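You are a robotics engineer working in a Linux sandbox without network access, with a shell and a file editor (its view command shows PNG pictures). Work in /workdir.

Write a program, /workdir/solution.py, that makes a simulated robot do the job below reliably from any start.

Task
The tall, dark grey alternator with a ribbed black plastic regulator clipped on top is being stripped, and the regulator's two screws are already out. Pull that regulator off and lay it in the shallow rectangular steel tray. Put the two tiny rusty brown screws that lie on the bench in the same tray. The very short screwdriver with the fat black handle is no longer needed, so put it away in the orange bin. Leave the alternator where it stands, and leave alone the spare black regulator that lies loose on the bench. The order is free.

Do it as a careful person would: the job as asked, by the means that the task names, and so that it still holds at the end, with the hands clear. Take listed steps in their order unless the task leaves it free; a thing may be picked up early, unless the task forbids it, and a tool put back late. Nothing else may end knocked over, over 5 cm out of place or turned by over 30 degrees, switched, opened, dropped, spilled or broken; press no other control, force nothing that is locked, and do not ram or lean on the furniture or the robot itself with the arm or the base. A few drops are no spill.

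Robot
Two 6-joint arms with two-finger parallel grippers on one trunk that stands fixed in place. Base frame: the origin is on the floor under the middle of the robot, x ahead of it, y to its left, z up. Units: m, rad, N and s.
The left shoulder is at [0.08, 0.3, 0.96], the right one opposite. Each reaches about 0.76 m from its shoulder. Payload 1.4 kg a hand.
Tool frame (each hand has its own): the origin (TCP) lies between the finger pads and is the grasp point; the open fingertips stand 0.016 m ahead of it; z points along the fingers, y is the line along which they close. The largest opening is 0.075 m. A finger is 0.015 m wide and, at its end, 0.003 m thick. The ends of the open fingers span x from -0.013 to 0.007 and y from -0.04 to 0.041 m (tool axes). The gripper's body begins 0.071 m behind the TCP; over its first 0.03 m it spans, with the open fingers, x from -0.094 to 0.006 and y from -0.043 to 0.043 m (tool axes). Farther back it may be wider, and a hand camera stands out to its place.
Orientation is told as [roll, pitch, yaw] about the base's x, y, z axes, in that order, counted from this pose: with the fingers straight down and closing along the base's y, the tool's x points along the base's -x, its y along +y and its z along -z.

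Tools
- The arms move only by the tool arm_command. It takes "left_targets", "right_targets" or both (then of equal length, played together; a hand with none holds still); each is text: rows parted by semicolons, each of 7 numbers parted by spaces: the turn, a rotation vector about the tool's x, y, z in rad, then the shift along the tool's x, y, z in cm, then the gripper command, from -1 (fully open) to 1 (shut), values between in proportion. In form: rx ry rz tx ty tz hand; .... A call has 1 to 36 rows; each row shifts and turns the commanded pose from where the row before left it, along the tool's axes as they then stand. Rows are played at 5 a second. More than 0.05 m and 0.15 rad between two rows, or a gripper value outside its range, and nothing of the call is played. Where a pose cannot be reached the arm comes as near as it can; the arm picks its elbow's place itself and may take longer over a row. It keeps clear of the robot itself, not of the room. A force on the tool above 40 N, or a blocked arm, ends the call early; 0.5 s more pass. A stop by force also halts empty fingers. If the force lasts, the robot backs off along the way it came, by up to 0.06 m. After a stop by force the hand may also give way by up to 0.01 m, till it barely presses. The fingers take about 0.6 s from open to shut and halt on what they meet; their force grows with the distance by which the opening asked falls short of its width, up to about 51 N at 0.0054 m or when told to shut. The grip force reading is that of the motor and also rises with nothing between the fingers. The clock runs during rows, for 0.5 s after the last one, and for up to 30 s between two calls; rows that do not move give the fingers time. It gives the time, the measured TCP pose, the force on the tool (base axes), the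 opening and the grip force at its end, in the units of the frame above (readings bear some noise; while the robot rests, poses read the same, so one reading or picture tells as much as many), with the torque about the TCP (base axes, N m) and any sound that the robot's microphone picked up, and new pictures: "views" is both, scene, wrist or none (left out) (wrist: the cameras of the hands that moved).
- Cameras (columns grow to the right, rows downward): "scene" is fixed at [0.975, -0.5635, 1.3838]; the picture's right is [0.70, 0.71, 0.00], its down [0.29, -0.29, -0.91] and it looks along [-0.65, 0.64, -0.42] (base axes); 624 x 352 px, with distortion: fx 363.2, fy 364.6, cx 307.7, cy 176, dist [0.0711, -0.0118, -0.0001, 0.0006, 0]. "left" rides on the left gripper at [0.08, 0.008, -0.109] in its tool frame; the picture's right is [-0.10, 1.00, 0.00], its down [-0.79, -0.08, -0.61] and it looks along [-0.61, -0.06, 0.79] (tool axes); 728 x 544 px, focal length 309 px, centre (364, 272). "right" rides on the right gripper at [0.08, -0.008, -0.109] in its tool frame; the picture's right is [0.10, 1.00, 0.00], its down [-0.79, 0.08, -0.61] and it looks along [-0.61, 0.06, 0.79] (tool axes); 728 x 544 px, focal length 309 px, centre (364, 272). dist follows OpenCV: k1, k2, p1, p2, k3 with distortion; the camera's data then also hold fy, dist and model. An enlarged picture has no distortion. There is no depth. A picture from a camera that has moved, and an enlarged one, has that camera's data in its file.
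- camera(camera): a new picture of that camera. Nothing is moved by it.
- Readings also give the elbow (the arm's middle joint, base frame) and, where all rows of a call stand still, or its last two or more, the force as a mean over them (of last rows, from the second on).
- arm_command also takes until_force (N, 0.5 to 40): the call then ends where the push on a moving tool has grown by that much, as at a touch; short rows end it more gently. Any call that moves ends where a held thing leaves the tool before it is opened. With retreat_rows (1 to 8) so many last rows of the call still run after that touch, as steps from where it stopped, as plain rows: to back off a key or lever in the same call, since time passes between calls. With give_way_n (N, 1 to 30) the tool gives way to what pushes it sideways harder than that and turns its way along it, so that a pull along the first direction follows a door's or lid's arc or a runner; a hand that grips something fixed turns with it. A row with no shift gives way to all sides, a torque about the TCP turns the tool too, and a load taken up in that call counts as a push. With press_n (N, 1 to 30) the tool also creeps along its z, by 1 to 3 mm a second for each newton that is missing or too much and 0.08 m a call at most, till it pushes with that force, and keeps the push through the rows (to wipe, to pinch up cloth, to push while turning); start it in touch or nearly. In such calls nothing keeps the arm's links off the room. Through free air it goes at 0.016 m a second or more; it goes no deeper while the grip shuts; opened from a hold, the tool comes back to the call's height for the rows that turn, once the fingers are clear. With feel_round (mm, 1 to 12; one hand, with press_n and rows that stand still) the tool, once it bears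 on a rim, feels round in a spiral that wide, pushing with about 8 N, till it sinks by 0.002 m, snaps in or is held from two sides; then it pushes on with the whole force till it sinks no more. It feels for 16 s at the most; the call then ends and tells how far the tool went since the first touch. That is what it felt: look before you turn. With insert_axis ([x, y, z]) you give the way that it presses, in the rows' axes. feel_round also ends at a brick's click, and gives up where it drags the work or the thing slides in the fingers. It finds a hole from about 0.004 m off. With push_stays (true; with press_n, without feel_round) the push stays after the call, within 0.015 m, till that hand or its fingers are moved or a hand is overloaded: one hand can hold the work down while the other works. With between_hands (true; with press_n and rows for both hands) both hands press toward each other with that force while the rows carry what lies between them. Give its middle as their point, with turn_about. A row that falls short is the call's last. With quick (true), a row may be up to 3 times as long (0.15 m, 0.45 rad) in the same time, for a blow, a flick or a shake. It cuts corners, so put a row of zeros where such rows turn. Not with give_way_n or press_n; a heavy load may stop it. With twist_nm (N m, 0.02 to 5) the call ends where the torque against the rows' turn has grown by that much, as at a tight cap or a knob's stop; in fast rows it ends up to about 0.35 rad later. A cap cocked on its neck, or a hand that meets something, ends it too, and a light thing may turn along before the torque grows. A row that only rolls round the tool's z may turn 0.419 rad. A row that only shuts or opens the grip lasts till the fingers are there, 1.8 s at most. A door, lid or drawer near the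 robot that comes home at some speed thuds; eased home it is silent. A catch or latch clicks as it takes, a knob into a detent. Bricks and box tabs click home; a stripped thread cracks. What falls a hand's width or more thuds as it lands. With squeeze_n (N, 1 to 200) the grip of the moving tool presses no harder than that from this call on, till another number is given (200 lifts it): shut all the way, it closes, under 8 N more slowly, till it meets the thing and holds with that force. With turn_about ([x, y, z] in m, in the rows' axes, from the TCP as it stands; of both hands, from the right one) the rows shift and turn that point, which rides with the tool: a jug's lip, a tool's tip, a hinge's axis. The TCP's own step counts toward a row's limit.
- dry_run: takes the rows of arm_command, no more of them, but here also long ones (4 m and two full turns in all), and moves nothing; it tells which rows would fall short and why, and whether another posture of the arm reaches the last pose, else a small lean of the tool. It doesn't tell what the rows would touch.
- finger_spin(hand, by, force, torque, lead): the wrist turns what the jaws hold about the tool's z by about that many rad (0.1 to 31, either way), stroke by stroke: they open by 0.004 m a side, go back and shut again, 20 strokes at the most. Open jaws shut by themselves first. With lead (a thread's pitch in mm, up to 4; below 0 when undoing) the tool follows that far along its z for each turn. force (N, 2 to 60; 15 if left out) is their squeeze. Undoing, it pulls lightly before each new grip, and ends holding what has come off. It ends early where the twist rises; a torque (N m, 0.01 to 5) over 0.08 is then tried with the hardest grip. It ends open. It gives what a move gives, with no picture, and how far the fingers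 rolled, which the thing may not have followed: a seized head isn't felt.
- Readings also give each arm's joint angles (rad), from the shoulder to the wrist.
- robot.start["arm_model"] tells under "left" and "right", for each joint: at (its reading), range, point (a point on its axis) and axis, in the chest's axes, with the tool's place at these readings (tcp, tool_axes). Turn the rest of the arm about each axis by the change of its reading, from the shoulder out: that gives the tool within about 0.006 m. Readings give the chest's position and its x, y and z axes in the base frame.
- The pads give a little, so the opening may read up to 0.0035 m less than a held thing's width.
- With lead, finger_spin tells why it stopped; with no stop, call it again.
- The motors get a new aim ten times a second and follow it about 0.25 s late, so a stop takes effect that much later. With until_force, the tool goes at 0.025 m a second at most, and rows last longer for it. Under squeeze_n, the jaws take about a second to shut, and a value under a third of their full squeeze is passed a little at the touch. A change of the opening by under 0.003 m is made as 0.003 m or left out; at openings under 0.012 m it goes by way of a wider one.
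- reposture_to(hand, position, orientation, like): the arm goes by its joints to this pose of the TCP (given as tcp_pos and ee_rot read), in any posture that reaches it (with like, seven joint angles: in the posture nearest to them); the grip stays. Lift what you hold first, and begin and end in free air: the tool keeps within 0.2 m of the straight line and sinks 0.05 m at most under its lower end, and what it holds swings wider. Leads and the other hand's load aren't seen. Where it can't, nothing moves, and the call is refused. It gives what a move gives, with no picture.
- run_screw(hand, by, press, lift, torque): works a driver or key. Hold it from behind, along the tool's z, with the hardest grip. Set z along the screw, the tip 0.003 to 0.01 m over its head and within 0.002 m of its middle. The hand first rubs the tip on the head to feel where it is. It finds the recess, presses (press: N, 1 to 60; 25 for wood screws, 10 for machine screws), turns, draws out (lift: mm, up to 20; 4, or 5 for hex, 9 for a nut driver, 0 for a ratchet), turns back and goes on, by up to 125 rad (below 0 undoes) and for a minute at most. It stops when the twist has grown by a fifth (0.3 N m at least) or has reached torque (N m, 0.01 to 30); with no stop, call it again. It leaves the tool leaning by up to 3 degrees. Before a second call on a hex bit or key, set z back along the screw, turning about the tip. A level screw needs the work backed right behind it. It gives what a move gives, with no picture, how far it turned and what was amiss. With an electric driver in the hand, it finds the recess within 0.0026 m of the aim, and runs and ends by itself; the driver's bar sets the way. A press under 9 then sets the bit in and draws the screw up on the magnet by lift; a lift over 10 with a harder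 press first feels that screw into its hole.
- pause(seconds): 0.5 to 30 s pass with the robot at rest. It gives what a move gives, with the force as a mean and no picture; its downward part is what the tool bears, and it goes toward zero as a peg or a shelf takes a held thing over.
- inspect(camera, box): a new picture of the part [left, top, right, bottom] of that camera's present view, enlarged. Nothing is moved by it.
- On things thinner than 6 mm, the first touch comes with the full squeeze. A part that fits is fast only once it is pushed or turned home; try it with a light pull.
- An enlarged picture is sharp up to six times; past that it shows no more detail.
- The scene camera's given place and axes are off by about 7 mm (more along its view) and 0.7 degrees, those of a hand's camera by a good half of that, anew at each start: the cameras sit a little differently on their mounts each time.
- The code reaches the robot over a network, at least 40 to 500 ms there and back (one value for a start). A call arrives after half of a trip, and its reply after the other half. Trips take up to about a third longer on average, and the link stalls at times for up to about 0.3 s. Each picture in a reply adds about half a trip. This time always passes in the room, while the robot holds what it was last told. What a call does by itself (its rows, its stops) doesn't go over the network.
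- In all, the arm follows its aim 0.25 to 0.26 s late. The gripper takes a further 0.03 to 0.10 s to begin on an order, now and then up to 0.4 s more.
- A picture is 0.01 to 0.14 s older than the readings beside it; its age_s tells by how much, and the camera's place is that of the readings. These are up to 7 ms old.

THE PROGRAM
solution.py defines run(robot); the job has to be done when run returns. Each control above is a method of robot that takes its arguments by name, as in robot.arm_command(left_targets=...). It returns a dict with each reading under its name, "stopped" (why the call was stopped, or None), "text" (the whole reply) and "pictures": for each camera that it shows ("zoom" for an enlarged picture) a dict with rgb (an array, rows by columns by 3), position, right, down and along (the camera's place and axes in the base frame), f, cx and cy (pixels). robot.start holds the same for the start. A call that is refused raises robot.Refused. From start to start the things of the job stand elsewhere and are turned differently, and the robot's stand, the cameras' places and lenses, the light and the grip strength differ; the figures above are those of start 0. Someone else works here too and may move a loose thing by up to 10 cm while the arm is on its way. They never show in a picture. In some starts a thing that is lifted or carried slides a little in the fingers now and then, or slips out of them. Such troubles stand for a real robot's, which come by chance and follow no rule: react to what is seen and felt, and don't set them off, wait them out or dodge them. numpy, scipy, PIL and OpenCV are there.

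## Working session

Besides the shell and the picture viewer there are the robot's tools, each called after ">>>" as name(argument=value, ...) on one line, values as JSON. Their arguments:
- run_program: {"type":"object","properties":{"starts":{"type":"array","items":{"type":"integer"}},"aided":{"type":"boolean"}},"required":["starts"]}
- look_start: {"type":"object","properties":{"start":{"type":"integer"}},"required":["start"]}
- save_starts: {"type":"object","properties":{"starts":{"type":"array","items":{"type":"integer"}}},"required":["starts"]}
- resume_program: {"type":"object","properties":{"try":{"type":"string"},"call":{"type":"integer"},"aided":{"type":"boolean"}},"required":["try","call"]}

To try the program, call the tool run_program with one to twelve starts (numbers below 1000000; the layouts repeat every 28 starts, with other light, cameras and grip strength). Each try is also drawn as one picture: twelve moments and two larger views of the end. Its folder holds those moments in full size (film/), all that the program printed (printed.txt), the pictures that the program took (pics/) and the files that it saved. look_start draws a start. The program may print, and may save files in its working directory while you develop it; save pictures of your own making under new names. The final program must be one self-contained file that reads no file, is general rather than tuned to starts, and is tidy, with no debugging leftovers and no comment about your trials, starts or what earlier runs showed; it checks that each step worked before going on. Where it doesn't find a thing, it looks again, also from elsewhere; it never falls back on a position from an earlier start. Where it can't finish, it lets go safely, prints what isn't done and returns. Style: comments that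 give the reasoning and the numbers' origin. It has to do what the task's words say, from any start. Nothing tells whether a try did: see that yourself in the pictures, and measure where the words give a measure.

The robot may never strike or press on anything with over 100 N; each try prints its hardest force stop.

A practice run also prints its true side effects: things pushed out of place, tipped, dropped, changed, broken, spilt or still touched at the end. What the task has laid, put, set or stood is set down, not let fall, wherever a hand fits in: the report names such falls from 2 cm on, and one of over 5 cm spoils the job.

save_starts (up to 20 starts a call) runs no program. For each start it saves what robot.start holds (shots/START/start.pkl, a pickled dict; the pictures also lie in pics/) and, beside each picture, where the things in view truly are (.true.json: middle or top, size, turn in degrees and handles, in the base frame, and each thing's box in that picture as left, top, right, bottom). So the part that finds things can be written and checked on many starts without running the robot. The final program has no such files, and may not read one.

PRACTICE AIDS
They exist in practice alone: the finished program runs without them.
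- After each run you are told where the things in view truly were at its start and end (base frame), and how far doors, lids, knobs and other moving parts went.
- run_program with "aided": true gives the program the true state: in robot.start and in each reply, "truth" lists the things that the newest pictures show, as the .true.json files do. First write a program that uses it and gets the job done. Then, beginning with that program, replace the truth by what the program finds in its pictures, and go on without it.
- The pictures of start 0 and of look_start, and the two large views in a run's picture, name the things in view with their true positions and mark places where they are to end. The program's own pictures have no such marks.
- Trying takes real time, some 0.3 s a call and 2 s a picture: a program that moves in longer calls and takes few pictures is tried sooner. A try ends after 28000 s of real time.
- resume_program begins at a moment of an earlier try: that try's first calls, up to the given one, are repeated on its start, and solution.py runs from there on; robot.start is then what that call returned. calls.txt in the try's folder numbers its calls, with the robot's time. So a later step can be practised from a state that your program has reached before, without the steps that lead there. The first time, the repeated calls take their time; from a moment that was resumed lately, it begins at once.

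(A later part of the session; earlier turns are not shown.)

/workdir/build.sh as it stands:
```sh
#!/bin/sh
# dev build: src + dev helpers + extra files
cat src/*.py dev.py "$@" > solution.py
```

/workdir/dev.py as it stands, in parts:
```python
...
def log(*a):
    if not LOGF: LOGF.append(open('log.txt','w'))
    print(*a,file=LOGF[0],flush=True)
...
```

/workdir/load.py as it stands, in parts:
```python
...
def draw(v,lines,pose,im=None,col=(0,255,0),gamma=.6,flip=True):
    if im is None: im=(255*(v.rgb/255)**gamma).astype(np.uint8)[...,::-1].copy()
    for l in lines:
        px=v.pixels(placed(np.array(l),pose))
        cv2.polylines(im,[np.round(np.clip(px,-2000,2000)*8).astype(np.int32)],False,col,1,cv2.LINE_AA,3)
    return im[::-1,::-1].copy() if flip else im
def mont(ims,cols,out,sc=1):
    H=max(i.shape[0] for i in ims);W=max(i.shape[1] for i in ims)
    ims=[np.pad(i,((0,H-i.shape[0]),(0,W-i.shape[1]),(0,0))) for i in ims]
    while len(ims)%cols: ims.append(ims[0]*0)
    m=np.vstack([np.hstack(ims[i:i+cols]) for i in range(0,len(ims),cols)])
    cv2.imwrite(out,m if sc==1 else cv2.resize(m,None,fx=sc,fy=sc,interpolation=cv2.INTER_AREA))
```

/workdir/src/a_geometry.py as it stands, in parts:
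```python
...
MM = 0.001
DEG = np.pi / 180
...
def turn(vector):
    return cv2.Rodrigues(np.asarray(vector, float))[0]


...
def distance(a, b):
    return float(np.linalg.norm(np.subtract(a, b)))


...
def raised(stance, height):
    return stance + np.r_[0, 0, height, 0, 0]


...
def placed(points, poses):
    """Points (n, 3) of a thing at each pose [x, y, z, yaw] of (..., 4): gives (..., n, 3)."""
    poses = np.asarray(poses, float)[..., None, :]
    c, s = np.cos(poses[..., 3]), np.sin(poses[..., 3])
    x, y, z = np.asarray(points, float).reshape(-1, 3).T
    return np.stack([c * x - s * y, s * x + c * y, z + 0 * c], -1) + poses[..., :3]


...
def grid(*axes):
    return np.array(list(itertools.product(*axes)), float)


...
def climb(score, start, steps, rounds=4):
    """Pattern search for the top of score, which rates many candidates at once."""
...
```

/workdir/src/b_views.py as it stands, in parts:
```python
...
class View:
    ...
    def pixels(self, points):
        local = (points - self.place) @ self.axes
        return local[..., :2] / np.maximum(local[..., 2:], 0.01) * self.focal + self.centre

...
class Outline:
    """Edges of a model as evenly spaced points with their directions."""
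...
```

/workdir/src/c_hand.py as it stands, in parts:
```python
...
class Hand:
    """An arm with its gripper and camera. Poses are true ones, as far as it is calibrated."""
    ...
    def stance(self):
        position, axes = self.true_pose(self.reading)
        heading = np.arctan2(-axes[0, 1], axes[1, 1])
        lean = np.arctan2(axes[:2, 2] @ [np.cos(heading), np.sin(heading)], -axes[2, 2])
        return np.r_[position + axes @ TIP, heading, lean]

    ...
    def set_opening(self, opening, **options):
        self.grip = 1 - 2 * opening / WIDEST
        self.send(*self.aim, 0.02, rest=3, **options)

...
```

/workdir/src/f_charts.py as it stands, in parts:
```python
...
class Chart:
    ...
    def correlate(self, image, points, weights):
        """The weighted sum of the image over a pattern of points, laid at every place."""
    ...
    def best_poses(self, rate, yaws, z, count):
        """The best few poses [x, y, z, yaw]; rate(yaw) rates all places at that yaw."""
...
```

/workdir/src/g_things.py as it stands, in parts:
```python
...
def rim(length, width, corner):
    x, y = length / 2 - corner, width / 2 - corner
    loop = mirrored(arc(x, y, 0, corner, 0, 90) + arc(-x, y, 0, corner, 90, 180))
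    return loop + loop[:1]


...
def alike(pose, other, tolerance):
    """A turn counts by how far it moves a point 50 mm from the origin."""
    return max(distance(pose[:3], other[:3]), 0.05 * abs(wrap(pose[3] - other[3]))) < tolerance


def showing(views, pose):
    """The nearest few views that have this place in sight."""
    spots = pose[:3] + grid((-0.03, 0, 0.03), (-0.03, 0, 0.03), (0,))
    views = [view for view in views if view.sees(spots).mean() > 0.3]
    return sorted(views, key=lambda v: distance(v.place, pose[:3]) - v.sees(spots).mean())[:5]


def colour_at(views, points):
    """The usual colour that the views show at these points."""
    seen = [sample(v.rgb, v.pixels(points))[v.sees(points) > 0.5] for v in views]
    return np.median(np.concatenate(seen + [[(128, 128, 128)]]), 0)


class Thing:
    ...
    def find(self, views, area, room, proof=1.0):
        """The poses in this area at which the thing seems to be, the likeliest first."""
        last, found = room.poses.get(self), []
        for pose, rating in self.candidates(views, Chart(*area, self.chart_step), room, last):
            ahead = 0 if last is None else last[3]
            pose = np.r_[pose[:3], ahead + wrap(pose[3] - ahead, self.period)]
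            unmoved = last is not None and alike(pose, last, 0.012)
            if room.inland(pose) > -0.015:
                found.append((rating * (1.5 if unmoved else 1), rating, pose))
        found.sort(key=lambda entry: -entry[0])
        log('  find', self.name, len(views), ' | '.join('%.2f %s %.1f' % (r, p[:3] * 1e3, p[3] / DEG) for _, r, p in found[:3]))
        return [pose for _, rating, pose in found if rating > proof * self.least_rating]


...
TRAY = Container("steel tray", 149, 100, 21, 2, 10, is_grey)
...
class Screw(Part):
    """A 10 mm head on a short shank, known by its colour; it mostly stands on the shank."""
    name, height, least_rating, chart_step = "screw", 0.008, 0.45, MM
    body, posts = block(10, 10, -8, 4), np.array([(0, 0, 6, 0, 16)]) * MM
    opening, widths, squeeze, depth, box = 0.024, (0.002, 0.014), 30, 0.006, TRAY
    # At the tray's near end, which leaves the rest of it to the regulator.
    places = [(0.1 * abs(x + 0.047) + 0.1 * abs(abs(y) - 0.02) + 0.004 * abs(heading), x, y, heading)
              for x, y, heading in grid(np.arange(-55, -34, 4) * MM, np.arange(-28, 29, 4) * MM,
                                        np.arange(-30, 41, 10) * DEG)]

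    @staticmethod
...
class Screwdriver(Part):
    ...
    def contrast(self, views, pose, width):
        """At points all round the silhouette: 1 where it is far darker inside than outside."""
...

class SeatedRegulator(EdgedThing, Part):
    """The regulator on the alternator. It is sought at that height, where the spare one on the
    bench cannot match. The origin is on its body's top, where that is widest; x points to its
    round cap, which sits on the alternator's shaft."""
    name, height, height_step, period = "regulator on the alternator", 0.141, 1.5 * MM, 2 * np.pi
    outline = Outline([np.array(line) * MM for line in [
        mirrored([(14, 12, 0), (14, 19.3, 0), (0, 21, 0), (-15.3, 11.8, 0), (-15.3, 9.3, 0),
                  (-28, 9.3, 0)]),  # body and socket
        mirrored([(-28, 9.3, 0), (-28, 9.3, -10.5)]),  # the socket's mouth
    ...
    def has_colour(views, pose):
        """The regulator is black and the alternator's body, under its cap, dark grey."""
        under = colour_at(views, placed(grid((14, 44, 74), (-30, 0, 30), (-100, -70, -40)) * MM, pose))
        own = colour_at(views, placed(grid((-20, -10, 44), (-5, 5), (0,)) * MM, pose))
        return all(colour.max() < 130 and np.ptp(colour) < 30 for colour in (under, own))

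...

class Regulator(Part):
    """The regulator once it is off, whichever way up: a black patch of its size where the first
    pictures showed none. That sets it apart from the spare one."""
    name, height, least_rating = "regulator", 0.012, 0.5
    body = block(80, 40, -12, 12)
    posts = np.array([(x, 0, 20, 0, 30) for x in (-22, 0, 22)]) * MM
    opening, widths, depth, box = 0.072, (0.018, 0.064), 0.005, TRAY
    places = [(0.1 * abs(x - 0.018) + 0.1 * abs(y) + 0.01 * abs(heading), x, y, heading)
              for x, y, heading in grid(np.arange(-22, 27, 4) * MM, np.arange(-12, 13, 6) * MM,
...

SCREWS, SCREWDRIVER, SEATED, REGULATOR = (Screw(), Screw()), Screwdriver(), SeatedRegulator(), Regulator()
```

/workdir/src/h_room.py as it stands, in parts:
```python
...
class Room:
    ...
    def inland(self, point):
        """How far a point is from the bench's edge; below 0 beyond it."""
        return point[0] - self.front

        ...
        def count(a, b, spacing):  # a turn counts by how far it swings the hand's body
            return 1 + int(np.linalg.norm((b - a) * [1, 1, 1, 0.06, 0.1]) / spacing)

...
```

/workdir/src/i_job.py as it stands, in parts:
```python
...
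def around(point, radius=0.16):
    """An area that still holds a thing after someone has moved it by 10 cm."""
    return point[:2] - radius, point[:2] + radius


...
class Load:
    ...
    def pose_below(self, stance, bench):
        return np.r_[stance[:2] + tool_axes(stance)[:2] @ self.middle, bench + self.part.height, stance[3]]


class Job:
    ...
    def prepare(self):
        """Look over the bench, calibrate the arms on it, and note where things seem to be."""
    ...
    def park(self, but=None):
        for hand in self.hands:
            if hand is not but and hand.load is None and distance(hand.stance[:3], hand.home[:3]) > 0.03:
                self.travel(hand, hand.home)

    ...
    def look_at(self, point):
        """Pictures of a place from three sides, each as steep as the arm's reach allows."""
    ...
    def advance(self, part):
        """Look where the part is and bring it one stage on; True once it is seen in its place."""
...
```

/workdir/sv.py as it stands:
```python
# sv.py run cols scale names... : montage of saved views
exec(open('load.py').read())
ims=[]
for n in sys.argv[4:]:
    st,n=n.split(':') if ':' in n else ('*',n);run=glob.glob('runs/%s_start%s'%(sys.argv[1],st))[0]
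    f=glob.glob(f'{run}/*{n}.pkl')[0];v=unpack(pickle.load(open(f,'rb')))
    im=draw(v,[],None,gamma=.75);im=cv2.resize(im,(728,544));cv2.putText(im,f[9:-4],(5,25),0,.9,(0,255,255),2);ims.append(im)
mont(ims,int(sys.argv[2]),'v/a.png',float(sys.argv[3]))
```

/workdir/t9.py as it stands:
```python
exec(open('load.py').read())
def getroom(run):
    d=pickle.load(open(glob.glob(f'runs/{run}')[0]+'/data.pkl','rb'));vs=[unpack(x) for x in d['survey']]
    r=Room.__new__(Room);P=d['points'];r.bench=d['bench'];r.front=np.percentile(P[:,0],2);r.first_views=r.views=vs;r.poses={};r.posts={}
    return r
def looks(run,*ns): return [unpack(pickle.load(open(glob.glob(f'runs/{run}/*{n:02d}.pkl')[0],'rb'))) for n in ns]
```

```bash
cd /workdir && python3 - <<'E'
def sub(f,a,b):
    s=open(f).read();assert s.count(a)==1,(f,a,s.count(a));open(f,'w').write(s.replace(a,b))
g='src/g_things.py';h='src/h_room.py';j='src/i_job.py'
sub(g,'''            unmoved = last is not None and alike(pose, last, 0.012)
            if room.inland(pose) > -0.015:
                found.append((rating * (1.5 if unmoved else 1), rating, pose))
        found.sort(key=lambda entry: -entry[0])
        log('  find', self.name, len(views), ' | '.join('%.2f %s %.1f' % (r, p[:3] * 1e3, p[3] / DEG) for _, r, p in found[:3]))
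        return [pose for _, rating, pose in found if rating > proof * self.least_rating]
''','''            # Where it was before, less proof will do.
            unmoved = last is not None and alike(pose, last, 0.012)
            if room.inland(pose) > -0.015:
                found.append((rating * (1.5 if unmoved else 1), pose))
        found.sort(key=lambda entry: -entry[0])
        log('  find', self.name, len(views), ' | '.join('%.2f %s %.0f' % (r, np.round(p[:3] * 1e3).astype(int), p[3] / DEG) for r, p in found[:3]))
        return [pose for rating, pose in found if rating > proof * self.least_rating]
''')
sub(g,'"screw", 0.008, 0.45, MM','"screw", 0.008, 0.6, MM')
s=open(g).read()
a=s.index('class Regulator(Part):');b=s.index('SCREWS, SCREWDRIVER, SEATED')
s=s[:a]+'''class Regulator(EdgedThing, Part):
    """The regulator once it is off."""
    name, height, height_step, period, least_rating = "regulator", 0.018, 1.5 * MM, 2 * np.pi, 0.27
    outline, body, has_colour = SeatedRegulator.outline, SeatedRegulator.body, staticmethod(is_black)
    posts = np.array([(x, 0, 20, 0, 30) for x in (-8, 15, 40)]) * MM
    opening, widths, box = 0.058, (0.036, 0.046), TRAY
    places = [(0.1 * abs(x - 0.018) + 0.1 * abs(y) + 0.01 * abs(heading), x, y, heading)
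              for x, y, heading in grid(np.arange(-22, 27, 4) * MM, np.arange(-12, 13, 6) * MM,
                                        np.arange(-10, 21, 10) * DEG)]
    depth, offsets = 0.010, (0.006,)

    def fit(self, views, pose):
        return super().fit(views, pose)


'''+s[b:]
s=s.replace('''class SeatedRegulator(EdgedThing, Part):''','''def is_black(views, pose):
    colour = colour_at(views, placed(grid((-20, -10, 44), (-5, 5), (0,)) * MM, pose))
    return colour.max() < 130 and np.ptp(colour) < 30


class SeatedRegulator(EdgedThing, Part):''')
s=s.replace('''        own = colour_at(views, placed(grid((-20, -10, 44), (-5, 5), (0,)) * MM, pose))
        return all(colour.max() < 130 and np.ptp(colour) < 30 for colour in (under, own))''','''        return is_black(views, pose) and under.max() < 130 and np.ptp(under) < 30''')
open(g,'w').write(s)
E
cat > exp_drop.py <<'E'

def run(robot):
    import os
    plan=open('/workdir/plan.txt').read().split();open('/workdir/plan.txt','w').write(' '.join(plan[1:]));at=float(plan[0]);print('drop at',at)
    job=Job(robot);job.prepare();room=job.room;hand=job.hands[1]
    mv=Hand.move;done=[0]
    class Out(Exception): pass
    def move(self,stance,speed=0.12,**o):
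        if self.load is not None:
            d=distance(self.stance[:3],stance[:3])
            if done[0]+d>at*MM:
                mv(self,self.stance+(stance-self.stance)*(at*MM-done[0])/d,speed)
                print('at',self.stance[:3]*1e3)
                self.set_opening(.06);robot.pause(seconds=1);self.set_opening(0);raise Out
            done[0]+=d
        return mv(self,stance,speed,**o)
    Hand.move=move
    try: job.advance(REGULATOR)
    except Out: pass
    Hand.move=mv;p=hand.load.pose_below(hand.stance,room.bench);hand.load=None
    hand.move(raised(hand.stance,.03));hand.set_opening(.075)
    log('=====');job.look_at(room.poses[SEATED]);job.look_at(np.r_[p[0]-.02,min(p[1],room.poses[SEATED][1]-.1),room.bench+.018]);job.park()
E
echo "22 46 85 120 160 230" > plan.txt; ./build.sh exp_drop.py
```

```text
(no output)
```

>>> run_program(starts=[0,1,2,5,6,10])

```text
start 0: the program ran to its end; ended at 120 s after 51 calls; force stops 0; side effects: alternator screw on the floor; alternator regulator was dropped, not set down; worn regulator was let fall 16 cm into its place; picture: runs/015_start0/film.png
truly, at the start (base frame, m): worn regulator middle [0.548, 0.036, 1.022], turned -78.0 degrees; steel parts tray top [0.56, -0.125, 0.883], turned 0.0 degrees; regulator screw middle [0.463, -0.066, 0.886], turned -129.0 degrees; steel parts tray middle [0.56, -0.125, 0.891], turned 0.0 degrees; regulator screw middle [0.452, -0.028, 0.886], turned 103.0 degrees; stubby screwdriver middle [0.595, 0.237, 0.896], turned -90.0 degrees; orange parts bin middle [0.54, -0.25, 0.915], turned 0.0 degrees; red test lead middle [0.451, 0.185, 0.831]; red tool tin middle [0.521, 0.413, 0.892], turned -19.0 degrees; cross bit middle [0.513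, 0.424, 0.89], turned -105.0 degrees; red test probe middle [0.484, 0.151, 0.885], turned -22.0 degrees; black test lead middle [0.451, 0.154, 0.806]; multimeter dial middle [0.603, 0.312, 0.915], turned to 0.0 degrees (shut -100.0, open 100.0); digital multimeter middle [0.612, 0.313, 0.901], turned -86.0 degrees; red tin lid middle [0.541, 0.469, 0.892], turned to 180.0 degrees (shut 0.0, open 180.0); black test probe middle [0.519, 0.089, 0.885], turned -26.0 degrees
truly, at the end (base frame, m): worn regulator middle [0.472, -0.028, 0.894], turned 94.0 degrees; steel parts tray top [0.56, -0.129, 0.883], turned 2.0 degrees; regulator screw middle [0.316, -1.004, 0.004], turned -168.0 degrees; steel parts tray middle [0.56, -0.129, 0.891], turned 2.0 degrees; regulator screw middle [0.869, 0.01, 0.204], turned 155.0 degrees; stubby screwdriver middle [0.595, 0.237, 0.896], turned -90.0 degrees; orange parts bin middle [0.54, -0.25, 0.915], turned 0.0 degrees; cross-peen hammer middle [0.51, -0.535, 0.894], turned -102.0 degrees; red test probe middle [0.484, 0.151, 0.885], turned -22.0 degrees; cross bit middle [0.513, 0.424, 0.89], turned -105.0 degrees; red tool tin middle [0.521, 0.413, 0.892], turned -19.0 degrees; red test lead middle [0.451, 0.185, 0.831]; multimeter dial middle [0.603, 0.312, 0.915], turned to 0.0 degrees (shut -100.0, open 100.0); red tin lid middle [0.541, 0.469, 0.892], turned to 180.0 degrees (shut 0.0, open 180.0); digital multimeter middle [0.612, 0.313, 0.901], turned -86.0 degrees; black test lead middle [0.451, 0.154, 0.806]
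truly, parts that move: multimeter dial turns from -100 (shut) to 100 (open) degrees: 0 at the start, 0 to 0 on the way, 0 at the end; red tin lid turns from 0 (shut) to 180 (open) degrees: 180 at the start, 180 to 180 on the way, 180 at the end; wrench socket turns from 0 (shut) to 360 (open) degrees: 0 at the start, 0 to 0 on the way, 0 at the end; wrench trigger slides from 0 (shut) to 7 (open) mm: -0 at the start, -0 to -0 on the way, -0 at the end; small bench drawer slides from 0 (shut) to 320 (open) mm: 0 at the start, 0 to 0 on the way, 0 at the end; wrench direction switch slides from -3 (shut) to 3 (open) mm: -3 at the start, -3 to -3 on the way, -3 at the end
drop at 85.0
at [ 547.7   -0.4 1047.3]

start 1: the program ran to its end; ended at 138 s after 51 calls; force stops 0; side effects: worn regulator was let fall 3 cm into its place; picture: runs/015_start1/film.png
truly, at the start (base frame, m): worn regulator middle [0.548, 0.036, 1.022], turned -78.0 degrees; steel parts tray middle [0.56, -0.125, 0.891], turned 0.0 degrees; regulator screw middle [0.454, -0.074, 0.886], turned -30.0 degrees; stubby screwdriver middle [0.595, 0.237, 0.896], turned -90.0 degrees; orange parts bin middle [0.54, -0.25, 0.915], turned 0.0 degrees; red test lead middle [0.451, 0.185, 0.831]; red tool tin middle [0.521, 0.413, 0.892], turned -19.0 degrees; black test lead middle [0.451, 0.154, 0.806]; red test probe middle [0.484, 0.151, 0.885], turned -22.0 degrees; multimeter dial middle [0.603, 0.312, 0.915], turned to 0.0 degrees (shut -100.0, open 100.0); digital multimeter middle [0.612, 0.313, 0.901], turned -86.0 degrees; red tin lid middle [0.541, 0.469, 0.892], turned to 180.0 degrees (shut 0.0, open 180.0); black test probe middle [0.519, 0.089, 0.885],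 turned -26.0 degrees; cross-peen hammer middle [0.51, -0.535, 0.894], turned -102.0 degrees; spare regulator middle [0.637, 0.166, 0.894], turned -138.0 degrees; short brown hose middle [0.641, 0.487, 0.886]
truly, at the end (base frame, m): worn regulator middle [0.54, 0.032, 1.027], turned -74.0 degrees; steel parts tray top [0.56, -0.125, 0.883], turned 0.0 degrees; regulator screw middle [0.457, -0.166, 0.886], turned -30.0 degrees; steel parts tray middle [0.56, -0.125, 0.891], turned 0.0 degrees; regulator screw middle [0.454, -0.074, 0.886], turned -30.0 degrees; stubby screwdriver middle [0.595, 0.237, 0.896], turned -90.0 degrees; orange parts bin middle [0.54, -0.25, 0.915], turned 0.0 degrees; red tool tin middle [0.521, 0.413, 0.892], turned -19.0 degrees; red test probe middle [0.484, 0.151, 0.885], turned -22.0 degrees; cross-peen hammer middle [0.51, -0.535, 0.894], turned -102.0 degrees; red test lead middle [0.451, 0.185, 0.831]; multimeter dial middle [0.603, 0.312, 0.915], turned to 0.0 degrees (shut -100.0, open 100.0); red tin lid middle [0.541, 0.469, 0.892], turned to 180.0 degrees (shut 0.0, open 180.0); digital multimeter middle [0.612, 0.313, 0.901], turned -86.0 degrees; black test lead middle [0.451, 0.154, 0.806]; wrench socket middle [0.687, 0.263, 1.07], turned to 0.0 degrees (shut 0.0, open 360.0)
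truly, parts that move: multimeter dial turns from -100 (shut) to 100 (open) degrees: 0 at the start, 0 to 0 on the way, 0 at the end; red tin lid turns from 0 (shut) to 180 (open) degrees: 180 at the start, 180 to 180 on the way, 180 at the end; small bench drawer slides from 0 (shut) to 320 (open) mm: 0 at the start, 0 to 0 on the way, 0 at the end; wrench socket turns from 0 (shut) to 360 (open) degrees: 0 at the start, 0 to 0 on the way, 0 at the end; wrench trigger slides from 0 (shut) to 7 (open) mm: -0 at the start, -0 to -0 on the way, -0 at the end; wrench direction switch slides from -3 (shut) to 3 (open) mm: -3 at the start, -3 to -3 on the way, -3 at the end
drop at 22.0
at [ 538.5   31.9 1025.2]

start 2: the program ran to its end; ended at 130 s after 53 calls; force stops 0; side effects: alternator regulator was dropped, not set down; worn regulator was let fall 15 cm into its place; picture: runs/015_start2/film.png
truly, at the start (base frame, m): worn regulator middle [0.498, 0.036, 1.022], turned -78.0 degrees; steel parts tray top [0.51, -0.125, 0.883], turned 0.0 degrees; steel parts tray middle [0.51, -0.125, 0.891], turned 0.0 degrees; regulator screw middle [0.42, -0.05, 0.886], turned -90.0 degrees; stubby screwdriver middle [0.545, 0.237, 0.896], turned -90.0 degrees; orange parts bin middle [0.49, -0.25, 0.915], turned 0.0 degrees; red test lead middle [0.401, 0.185, 0.831]; black test lead middle [0.401, 0.154, 0.806]; red tool tin middle [0.471, 0.413, 0.892], turned -19.0 degrees; red test probe middle [0.434, 0.151, 0.885], turned -22.0 degrees; cross bit middle [0.463, 0.424, 0.89], turned -105.0 degrees; cross-peen hammer middle [0.46, -0.535, 0.894], turned -102.0 degrees; multimeter dial middle [0.553, 0.312, 0.915], turned to 0.0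 degrees (shut -100.0, open 100.0); red tin lid middle [0.491, 0.469, 0.892], turned to 180.0 degrees (shut 0.0, open 180.0); digital multimeter middle [0.562, 0.313, 0.901], turned -86.0 degrees; black test probe middle [0.469, 0.089, 0.885], turned -26.0 degrees
truly, at the end (base frame, m): worn regulator middle [0.519, -0.034, 0.897], turned 91.0 degrees; steel parts tray top [0.51, -0.126, 0.883], turned 0.0 degrees; regulator screw middle [0.401, -0.165, 0.886], turned -171.0 degrees; steel parts tray middle [0.51, -0.126, 0.891], turned 0.0 degrees; regulator screw middle [0.42, -0.05, 0.886], turned -90.0 degrees; stubby screwdriver middle [0.545, 0.237, 0.896], turned -90.0 degrees; orange parts bin middle [0.49, -0.25, 0.915], turned 0.0 degrees; red tool tin middle [0.471, 0.413, 0.892], turned -19.0 degrees; cross bit middle [0.463, 0.424, 0.89], turned -105.0 degrees; red test probe middle [0.434, 0.151, 0.885], turned -22.0 degrees; cross-peen hammer middle [0.46, -0.535, 0.894], turned -102.0 degrees; multimeter dial middle [0.553, 0.312, 0.915], turned to 0.0 degrees (shut -100.0, open 100.0); red test lead middle [0.401, 0.185, 0.831]; digital multimeter middle [0.562, 0.313, 0.901], turned -86.0 degrees; red tin lid middle [0.491, 0.469, 0.892], turned to 180.0 degrees (shut 0.0, open 180.0); wrench socket middle [0.637, 0.263, 1.07], turned to 0.0 degrees (shut 0.0, open 360.0)
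truly, parts that move: multimeter dial turns from -100 (shut) to 100 (open) degrees: 0 at the start, 0 to 0 on the way, 0 at the end; red tin lid turns from 0 (shut) to 180 (open) degrees: 180 at the start, 180 to 180 on the way, 180 at the end; wrench socket turns from 0 (shut) to 360 (open) degrees: 0 at the start, 0 to 0 on the way, 0 at the end; yellow hold button slides from 0 (shut) to 2 (open) mm: -0 at the start, -0 to -0 on the way, -0 at the end; battery release button slides from 0 (shut) to 2 (open) mm: -0 at the start, -0 to -0 on the way, -0 at the end; wrench direction switch slides from -3 (shut) to 3 (open) mm: -3 at the start, -3 to -3 on the way, -3 at the end; wrench trigger slides from 0 (shut) to 7 (open) mm: -0 at the start, -0 to -0 on the way, -0 at the end; small bench drawer slides from 0 (shut) to 320 (open) mm: 0 at the start, 0 to 0 on the way, 0 at the end
drop at 160.0
at [ 499.6  -74.2 1044.6]

start 5: the program ran to its end; ended at 139 s after 50 calls; force stops 0; side effects: worn regulator was let fall 4 cm into its place; picture: runs/015_start5/film.png
truly, at the start (base frame, m): worn regulator middle [0.548, 0.036, 1.022], turned -78.0 degrees; steel parts tray top [0.56, -0.125, 0.883], turned 0.0 degrees; regulator screw middle [0.457, -0.072, 0.886], turned 109.0 degrees; steel parts tray middle [0.56, -0.125, 0.891], turned 0.0 degrees; regulator screw middle [0.466, -0.154, 0.886], turned 127.0 degrees; stubby screwdriver middle [0.595, 0.237, 0.896], turned -90.0 degrees; orange parts bin middle [0.54, -0.25, 0.915], turned 0.0 degrees; red test lead middle [0.451, 0.185, 0.831]; red tool tin middle [0.521, 0.413, 0.892], turned -19.0 degrees; black test lead middle [0.451, 0.154, 0.806]; red test probe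 middle [0.484, 0.151, 0.885], turned -22.0 degrees; multimeter dial middle [0.603, 0.312, 0.915], turned to 0.0 degrees (shut -100.0, open 100.0); digital multimeter middle [0.612, 0.313, 0.901], turned -86.0 degrees; red tin lid middle [0.541, 0.469, 0.892], turned to 180.0 degrees (shut 0.0, open 180.0); black test probe middle [0.519, 0.089, 0.885], turned -26.0 degrees; cross-peen hammer middle [0.51, -0.535, 0.894], turned -102.0 degrees
truly, at the end (base frame, m): worn regulator middle [0.54, 0.034, 1.027], turned -78.0 degrees; steel parts tray top [0.56, -0.125, 0.883], turned 0.0 degrees; regulator screw middle [0.457, -0.072, 0.886], turned 109.0 degrees; steel parts tray middle [0.56, -0.125, 0.891], turned 0.0 degrees; regulator screw middle [0.466, -0.154, 0.886], turned 127.0 degrees; stubby screwdriver middle [0.595, 0.237, 0.896], turned -90.0 degrees; orange parts bin middle [0.54, -0.25, 0.915], turned 0.0 degrees; cross-peen hammer middle [0.51, -0.535, 0.894], turned -102.0 degrees; red test probe middle [0.484, 0.151, 0.885], turned -22.0 degrees; red tool tin middle [0.521, 0.413, 0.892], turned -19.0 degrees; red test lead middle [0.451, 0.185, 0.831]; multimeter dial middle [0.603, 0.312, 0.915], turned to 0.0 degrees (shut -100.0, open 100.0); red tin lid middle [0.541, 0.469, 0.892], turned to 180.0 degrees (shut 0.0, open 180.0); digital multimeter middle [0.612, 0.313, 0.901], turned -86.0 degrees; black test lead middle [0.451, 0.154, 0.806]; wrench socket middle [0.687, 0.263, 1.07], turned to 0.0 degrees (shut 0.0, open 360.0)
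truly, parts that move: multimeter dial turns from -100 (shut) to 100 (open) degrees: 0 at the start, 0 to 0 on the way, 0 at the end; red tin lid turns from 0 (shut) to 180 (open) degrees: 180 at the start, 180 to 180 on the way, 180 at the end; wrench socket turns from 0 (shut) to 360 (open) degrees: 0 at the start, 0 to 0 on the way, 0 at the end; wrench trigger slides from 0 (shut) to 7 (open) mm: -0 at the start, -0 to -0 on the way, -0 at the end; small bench drawer slides from 0 (shut) to 320 (open) mm: 0 at the start, 0 to 0 on the way, 0 at the end; wrench direction switch slides from -3 (shut) to 3 (open) mm: -3 at the start, -3 to -3 on the way, -3 at the end
drop at 46.0
at [ 539.    36.  1052.3]

start 6: the program ran to its end; ended at 136 s after 58 calls; force stops 0; side effects: alternator regulator was dropped, not set down; worn regulator was let fall 6 cm into its place; picture: runs/015_start6/film.png
truly, at the start (base frame, m): worn regulator middle [0.598, 0.036, 1.022], turned -78.0 degrees; steel parts tray top [0.61, -0.125, 0.883], turned 0.0 degrees; regulator screw middle [0.506, -0.082, 0.886], turned -106.0 degrees; steel parts tray middle [0.61, -0.125, 0.891], turned 0.0 degrees; regulator screw middle [0.513, -0.113, 0.886], turned -113.0 degrees; stubby screwdriver middle [0.645, 0.237, 0.896], turned -90.0 degrees; orange parts bin middle [0.59, -0.25, 0.915], turned 0.0 degrees; red test lead middle [0.501, 0.185, 0.831]; black test lead middle [0.501, 0.154, 0.806]; red tool tin middle [0.571, 0.413, 0.892], turned -19.0 degrees; red test probe middle [0.534, 0.151, 0.885], turned -22.0 degrees; cross-peen hammer middle [0.56, -0.535, 0.894], turned -102.0 degrees; red tin lid middle [0.591, 0.469, 0.892], turned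 to 180.0 degrees (shut 0.0, open 180.0); multimeter dial middle [0.653, 0.312, 0.915], turned to 0.0 degrees (shut -100.0, open 100.0); digital multimeter middle [0.662, 0.313, 0.901], turned -86.0 degrees; black test probe middle [0.569, 0.089, 0.885], turned -26.0 degrees
truly, at the end (base frame, m): worn regulator middle [0.626, -0.089, 0.902], turned 83.0 degrees; steel parts tray top [0.61, -0.124, 0.883], turned 0.0 degrees; regulator screw middle [0.506, -0.082, 0.886], turned -106.0 degrees; steel parts tray middle [0.61, -0.124, 0.891], turned 0.0 degrees; regulator screw middle [0.513, -0.113, 0.886], turned -113.0 degrees; stubby screwdriver middle [0.645, 0.237, 0.896], turned -90.0 degrees; orange parts bin middle [0.59, -0.25, 0.915], turned 0.0 degrees; red test probe middle [0.534, 0.151, 0.885], turned -22.0 degrees; red tool tin middle [0.571, 0.413, 0.892], turned -19.0 degrees; red test lead middle [0.501, 0.185, 0.831]; cross-peen hammer middle [0.56, -0.535, 0.894], turned -102.0 degrees; multimeter dial middle [0.653, 0.312, 0.915], turned to 0.0 degrees (shut -100.0, open 100.0); black test lead middle [0.501, 0.154, 0.806]; red tin lid middle [0.591, 0.469, 0.892], turned to 180.0 degrees (shut 0.0, open 180.0); black test probe middle [0.569, 0.089, 0.885], turned -26.0 degrees; digital multimeter middle [0.662, 0.313, 0.901], turned -86.0 degrees
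truly, parts that move: red tin lid turns from 0 (shut) to 180 (open) degrees: 180 at the start, 180 to 180 on the way, 180 at the end; multimeter dial turns from -100 (shut) to 100 (open) degrees: 0 at the start, 0 to 0 on the way, 0 at the end; small bench drawer slides from 0 (shut) to 320 (open) mm: 0 at the start, 0 to 0 on the way, 0 at the end; wrench socket turns from 0 (shut) to 360 (open) degrees: 0 at the start, 0 to 0 on the way, 0 at the end; wrench direction switch slides from -3 (shut) to 3 (open) mm: -3 at the start, -3 to -3 on the way, -3 at the end; wrench trigger slides from 0 (shut) to 7 (open) mm: -0 at the start, -0 to -0 on the way, -0 at the end
drop at 230.0
at [ 606.9 -100.7  959.7]

start 10: the program ran to its end; ended at 128 s after 53 calls; force stops 0; side effects: alternator regulator was dropped, not set down; worn regulator was let fall 15 cm into its place; picture: runs/015_start10/film.png
truly, at the start (base frame, m): worn regulator middle [0.498, 0.086, 1.022], turned -78.0 degrees; steel parts tray top [0.51, -0.075, 0.883], turned 0.0 degrees; regulator screw middle [0.415, -0.067, 0.886], turned 19.0 degrees; steel parts tray middle [0.51, -0.075, 0.891], turned 0.0 degrees; regulator screw middle [0.401, 0.037, 0.886], turned -20.0 degrees; stubby screwdriver middle [0.545, 0.287, 0.896], turned -90.0 degrees; orange parts bin middle [0.49, -0.2, 0.915], turned 0.0 degrees; red test lead middle [0.401, 0.235, 0.831]; black test lead middle [0.401, 0.204, 0.806]; red test probe middle [0.434, 0.201, 0.885], turned -22.0 degrees; cross-peen hammer middle [0.46, -0.485, 0.894], turned -102.0 degrees; black test probe middle [0.469, 0.139, 0.885], turned -26.0 degrees; red tool tin middle [0.471, 0.463, 0.892], turned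 -19.0 degrees; cross bit middle [0.463, 0.474, 0.89], turned -105.0 degrees; flat bit middle [0.501, 0.457, 0.89], turned -117.0 degrees; multimeter dial middle [0.553, 0.362, 0.915], turned to 0.0 degrees (shut -100.0, open 100.0)
truly, at the end (base frame, m): worn regulator middle [0.486, -0.058, 0.901], turned -12.0 degrees; steel parts tray top [0.51, -0.075, 0.883], turned 0.0 degrees; regulator screw middle [0.415, -0.067, 0.886], turned 19.0 degrees; steel parts tray middle [0.51, -0.075, 0.891], turned 0.0 degrees; regulator screw middle [0.401, 0.037, 0.886], turned -20.0 degrees; stubby screwdriver middle [0.545, 0.287, 0.896], turned -90.0 degrees; orange parts bin middle [0.49, -0.2, 0.915], turned 0.0 degrees; cross-peen hammer middle [0.46, -0.485, 0.894], turned -102.0 degrees; red test probe middle [0.434, 0.201, 0.885], turned -22.0 degrees; red test lead middle [0.401, 0.235, 0.831]; multimeter dial middle [0.553, 0.362, 0.915], turned to 0.0 degrees (shut -100.0, open 100.0); red tool tin middle [0.471, 0.463, 0.892], turned -19.0 degrees; black test probe middle [0.469, 0.139, 0.885], turned -26.0 degrees; digital multimeter middle [0.562, 0.363, 0.901], turned -86.0 degrees; black test lead middle [0.401, 0.204, 0.806]; dirty alternator middle [0.525, 0.092, 0.956], turned -78.0 degrees
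truly, parts that move: multimeter dial turns from -100 (shut) to 100 (open) degrees: 0 at the start, 0 to 0 on the way, 0 at the end; wrench socket turns from 0 (shut) to 360 (open) degrees: 0 at the start, 0 to 0 on the way, 0 at the end; wrench direction switch slides from -3 (shut) to 3 (open) mm: -3 at the start, -3 to -3 on the way, -3 at the end; wrench trigger slides from 0 (shut) to 7 (open) mm: -0 at the start, -0 to -0 on the way, -0 at the end; small bench drawer slides from 0 (shut) to 320 (open) mm: 0 at the start, 0 to 0 on the way, 0 at the end
drop at 120.0
at [ 497.    15.7 1043. ]
```

```bash
cd /workdir; ls runs/015_start1; python3 sv.py 015 3 0.7 1:07 5:08 0:10 2:10 6:10 10:10
```

```text
calls.txt
data.pkl
film
film.png
log.txt
look01.pkl
look02.pkl
look03.pkl
look04.pkl
look06.pkl
look07.pkl
look08.pkl
look09.pkl
look10.pkl
look11.pkl
pics
printed.txt
solution.py
zoom05.pkl
```

View /workdir/v/a.png

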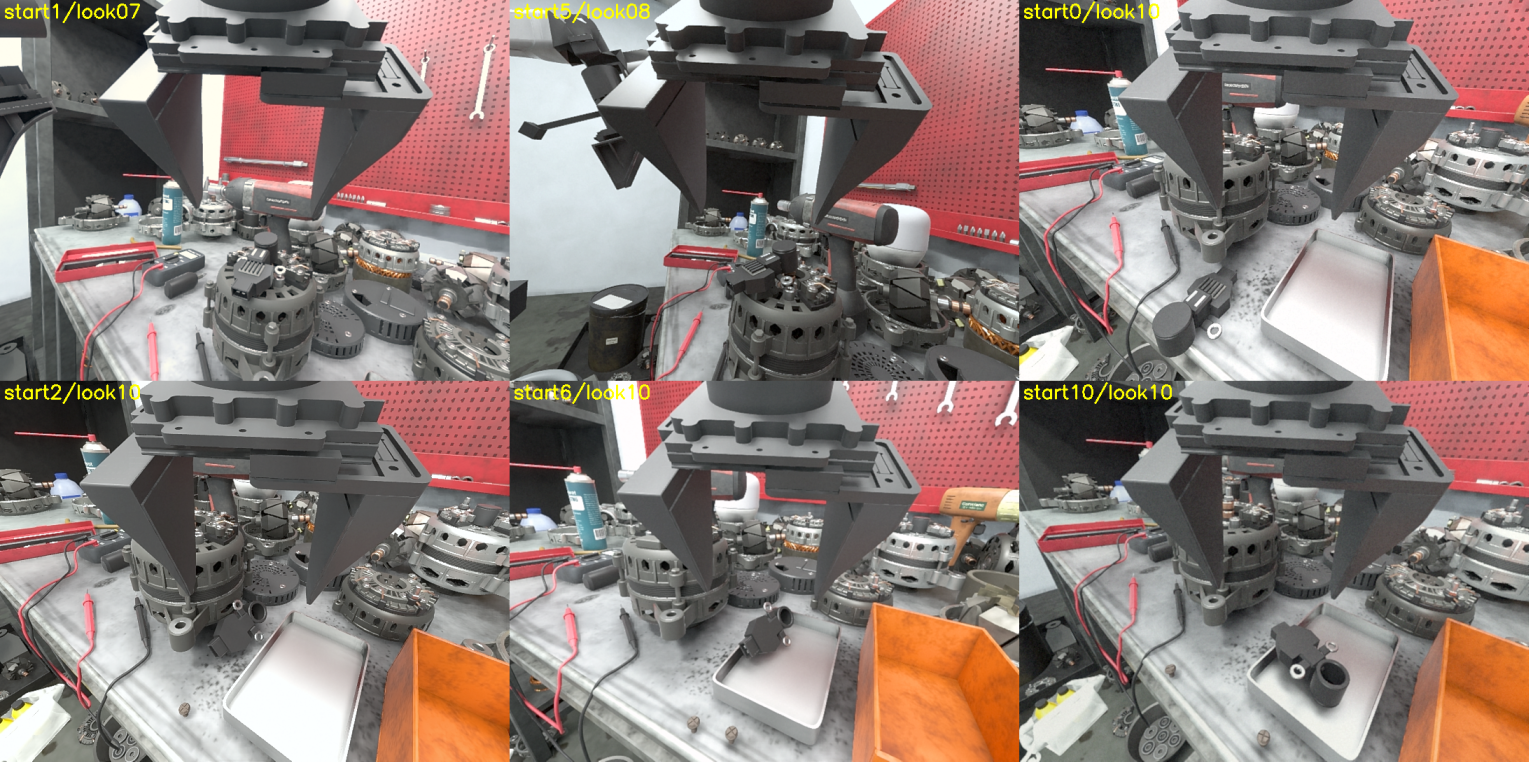

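```bash
cd /workdir && cat > t10.py <<'E'
exec(open('t9.py').read())
import copy
def pitched(p,roll=0):
    s=SeatedRegulator();o=copy.copy(SEATED.outline);R=turn([0,-p*DEG,0])@turn([roll*DEG,0,0]);o.points=o.points@R.T;o.tangents=o.tangents@R.T;s.outline=o;s.name='p%d'%p;return s
for run,ns,p in (('015_start1',(6,7,8),(.54,.03)),('015_start5',(6,7,8),(.54,.03)),('015_start0',(6,7,8),(.54,.03)),('015_start2',(6,7,8),(.49,.03)),('015_start6',(6,7,8),(.59,.03)),('015_start10',(6,7,8),(.49,.08))):
    r=getroom(run);V=looks(run,*ns);print(run,r.bench)
    for pt in (0,8,16,24): pitched(pt).find(V,around(np.array(p),.08),r)
E
python3 t10.py | cut -c1-110; grep -h "find regulator on the alternator 3" runs/015_start*/log.txt | cut -c1-110
```

```text
015_start1 0.874530207552576
  find p0 3 0.16 [ 525   27 1017] 19 | 0.10 [ 601   35 1013] -151 | 0.08 [ 490   44 1014] 19
  find p8 3 0.24 [ 527   29 1016] 19 | 0.10 [ 570   71 1020] 36 | 0.08 [ 589   30 1014] 38
  find p16 3 0.34 [ 527   28 1017] 16 | 0.09 [ 504  -12 1017] 19 | 0.09 [ 556   41 1011] -161
  find p24 3 0.14 [ 527   29 1015] 15 | 0.13 [ 616   12 1015] -136 | 0.11 [ 555   35 1019] 9
015_start5 0.876322285778853
  find p0 3 0.14 [ 525   36 1020] 17 | 0.08 [ 576   83 1018] -122 | 0.08 [ 596   39 1018] -158
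  find p8 3 0.25 [ 526   36 1020] 16 | 0.12 [ 558   10 1017] -171 | 0.09 [ 566   85 1014] -125
  find p16 3 0.28 [ 527   36 1021] 12 | 0.08 [ 564   49 1012] -159 | 0.06 [ 508    3 1016] -6
  find p24 3 0.15 [ 550   40 1018] -164 | 0.11 [ 522   41 1018] 22 | 0.07 [ 593   33 1016] 53
015_start0 0.8768108737672877
  find p0 3 0.09 [ 539   42 1021] -158 | 0.09 [ 579   23 1015] -167 | 0.08 [ 570   32 1019] -146
  find p8 3 0.10 [ 554   42 1013] -150 | 0.10 [ 595   34 1018] 38 | 0.09 [ 575    9 1016] -146
  find p16 3 0.10 [ 580   74 1016] 13 | 0.09 [ 477  -16 1015] 90 | 0.09 [ 586   39 1019] 41
  find p24 3 0.12 [ 587   40 1017] 41 | 0.10 [ 610   92 1015] -148 | 0.09 [ 587   57 1018] 13
015_start2 0.8839906278057824
  find p0 3 0.12 [ 484   74 1024] 26 | 0.11 [ 463   17 1024] -89 | 0.10 [ 528   23 1026] -155
  find p8 3 0.10 [ 475   65 1026] -5 | 0.09 [ 525   10 1025] -137 | 0.08 [ 516   27 1026] -152
  find p16 3 0.08 [ 541   28 1022] 13 | 0.08 [ 560    1 1023] -139 | 0.07 [ 497   -4 1029] 8
  find p24 3 0.11 [ 539  -12 1019] -139 | 0.11 [ 528  -11 1020] -107 | 0.04 [ 535   25 1021] 13
015_start6 0.8762900205939304
  find p0 3 0.09 [ 581   32 1016] -161 | 0.08 [ 618  -27 1017] 38 | 0.07 [ 638   57 1018] 41
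  find p8 3 0.12 [ 579   13 1016] -161 | 0.11 [ 655   43 1018] -143 | 0.10 [ 628    4 1020] -145
  find p16 3 0.10 [ 636    5 1020] -148 | 0.08 [ 628   76 1015] 31 | 0.07 [ 588    9 1015] -174
  find p24 3 0.07 [ 575   29 1015] 38 | 0.07 [ 657   50 1017] -163 | 0.07 [ 638   74 1022] -131
015_start10 0.8769535381886315
  find p0 3 0.12 [ 486  112 1016] -166 | 0.09 [ 543  116 1018] 42 | 0.09 [ 520   80 1017] -149
  find p8 3 0.12 [ 492   79 1017] -159 | 0.07 [ 534   93 1015] 34 | 0.07 [ 484  107 1019] -136
  find p16 3 0.08 [ 516   45 1016] 52 | 0.07 [ 483   87 1022] 87 | 0.06 [ 490  108 1019] -168
  find p24 3 0.12 [ 573  111 1017] -164 | 0.12 [ 557  112 1012] -145 | 0.08 [ 520   82 1021] 33
  find regulator on the alternator 3 0.45 [ 536   36 1020] 12 | 0.45 [ 536   36 1020] 12 | 0.09 [ 666  174 102
  find regulator on the alternator 3 0.40 [ 534   34 1017] 12 | 0.40 [ 534   34 1017] 12 | 0.09 [ 649  130 101
  find regulator on the alternator 3 0.44 [ 484   85 1019] 13 | 0.44 [ 484   85 1019] 13 | 0.10 [ 604   49 102
  find regulator on the alternator 3 0.59 [ 479   29 1024] 12 | 0.59 [ 479   29 1024] 12 | 0.11 [ 497   45 102
  find regulator on the alternator 3 0.43 [ 533   37 1020] 12 | 0.43 [ 533   37 1020] 12 | 0.09 [ 670  154 101
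  find regulator on the alternator 3 0.38 [ 583   32 1017] 13 | 0.38 [ 583   32 1017] 13 | 0.10 [ 746  -15 102
```

```bash
cd /workdir && cat > t11.py <<'E'
exec(open('t9.py').read())
def sections(*rows):
    return np.array([(x, w * np.sign(np.cos(a)) * abs(np.cos(a)) ** 0.85, h * np.sign(np.sin(a)) * abs(np.sin(a)) ** 0.85)
                        for x, w, h in rows for a in np.arange(0, 360, 22.5) * DEG]) * MM
class Lump(Screwdriver):
    name,height,least_rating='lump',.016,.1
    corners=sections((-42,9,7),(-28,16,11),(0,17,11),(28,16,11),(42,9,7))
    def sweep(self, views, chart, z):
        colours, seen = chart.colours(views, z)
        light = np.sort(np.log(colours.max(3) + 25) * seen, axis=0)[::-1]
        lightest = np.where(seen.any(0), light[0], np.log(125))
        usual = np.where(seen.sum(0) > 2, light[1 % len(views)], lightest)
        inside = grid(np.arange(-34, 35, 4), (-10, -5, 0, 5, 10), (0,)) * MM
        sides = np.array_split(Outline([np.array(rim(110, 62, 30)) * MM], 3 * MM).points, 4)
        def rate(yaw):
            within, *around = (chart.correlate(image, placed(points, [0, 0, 0, yaw]), 1 / len(points))
                               for image, points in [(usual, inside)] + [(lightest, s) for s in sides])
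            return np.min(around, 0) - within
        return chart.best_poses(rate, np.arange(0, self.period, 8 * DEG), z, 10)
    def fit(self,views,pose):
        for width in (9 * MM, 6 * MM):
            pose, match = climb(lambda poses: np.array([self.contrast(views, p, width).mean() for p in poses]),
                pose, [width / 2, width / 2, 0, width / 0.08], 2)
        old=showing(ROOM.first_views,pose)
        before=self.contrast(old,pose,6*MM).mean() if old else 0
        return pose,match-max(0,before)
L=Lump();ims=[]
for run,ns,p in (('015_start0',(9,10,11),(.472,-.028,94)),('015_start2',(9,10,11),(.519,-.034,91)),('015_start6',(9,10,11),(.626,-.089,83)),('015_start10',(9,10,11),(.486,-.058,-12)),('014_start2',(41,42,43),(.527,-.127,-91)),('014_start3',(59,60,61),(.637,-.091,-91)),('015_start1',(9,10,11),(.55,-.05,0)),('015_start5',(9,10,11),(.55,-.05,0)),('014_start2',(29,30,31),(.52,-.2,0))):
    ROOM=r=getroom(run);V=looks(run,*ns);print(run,p);t=time.time()
    f=L.find(V,around(np.array(p)),r)
    if f and len(ims)<9:
      for v in V[::1]:
        im=draw(v,[],None,flip=False);h=cv2.convexHull(v.pixels(placed(L.corners,f[0])).astype(np.int32));cv2.polylines(im,[h],True,(0,255,0))
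        c=v.pixels(f[0][:3]).astype(int);im=np.pad(im,((200,200),(200,200),(0,0)))[c[1]+100:c[1]+300,c[0]+100:c[0]+300];ims.append(im[::-1,::-1])
    elif len(ims)<18:
      for v in V[::1]:
        im=draw(v,[],None,flip=False);h=cv2.convexHull(v.pixels(placed(L.corners,f[0])).astype(np.int32));cv2.polylines(im,[h],True,(0,255,0))
        c=v.pixels(f[0][:3]).astype(int);im=np.pad(im,((200,200),(200,200),(0,0)))[c[1]+100:c[1]+300,c[0]+100:c[0]+300];ims.append(im[::-1,::-1])
mont(ims,6,'v/a.png',1.2)
E
python3 t11.py | cut -c1-110
```

```text
015_start0 (0.472, -0.028, 94)
  find lump 3 0.44 [471 -28 893] -7 | 0.26 [513 -27 893] 20 | 0.18 [547  17 893] 74
015_start2 (0.519, -0.034, 91)
  find lump 3 0.37 [657  69 900] -21 | 0.29 [563 -14 900] 71 | 0.26 [581 -46 900] -22
015_start6 (0.626, -0.089, 83)
  find lump 3 0.40 [628 -95 892] 4 | 0.33 [618 -94 892] -9 | 0.15 [585  36 892] 3
015_start10 (0.486, -0.058, -12)
  find lump 3 0.41 [488 -58 893] 67 | 0.32 [ 486 -103  893] -64 | 0.27 [498 -81 893] -0
014_start2 (0.527, -0.127, -91)
  find lump 3 0.50 [ 531 -134  900] 11 | 0.26 [592 -44 900] -54 | 0.22 [ 470 -260  900] -16
014_start3 (0.637, -0.091, -91)
  find lump 3 0.43 [617 -85 891] -3 | 0.43 [617 -85 891] -5 | 0.30 [601 -65 891] 69
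015_start1 (0.55, -0.05, 0)
  find lump 3 0.28 [639 -25 891] -67 | 0.28 [639 -25 891] -66 | 0.19 [558  -5 891] 3
015_start5 (0.55, -0.05, 0)
  find lump 3 0.26 [638 -22 892] -70 | 0.26 [638 -23 892] -69 | 0.14 [599  54 892] 22
014_start2 (0.52, -0.2, 0)
  find lump 3 0.51 [ 469 -257  900] -13 | 0.24 [521 -97 900] 0 | 0.24 [522 -97 900] 0
```

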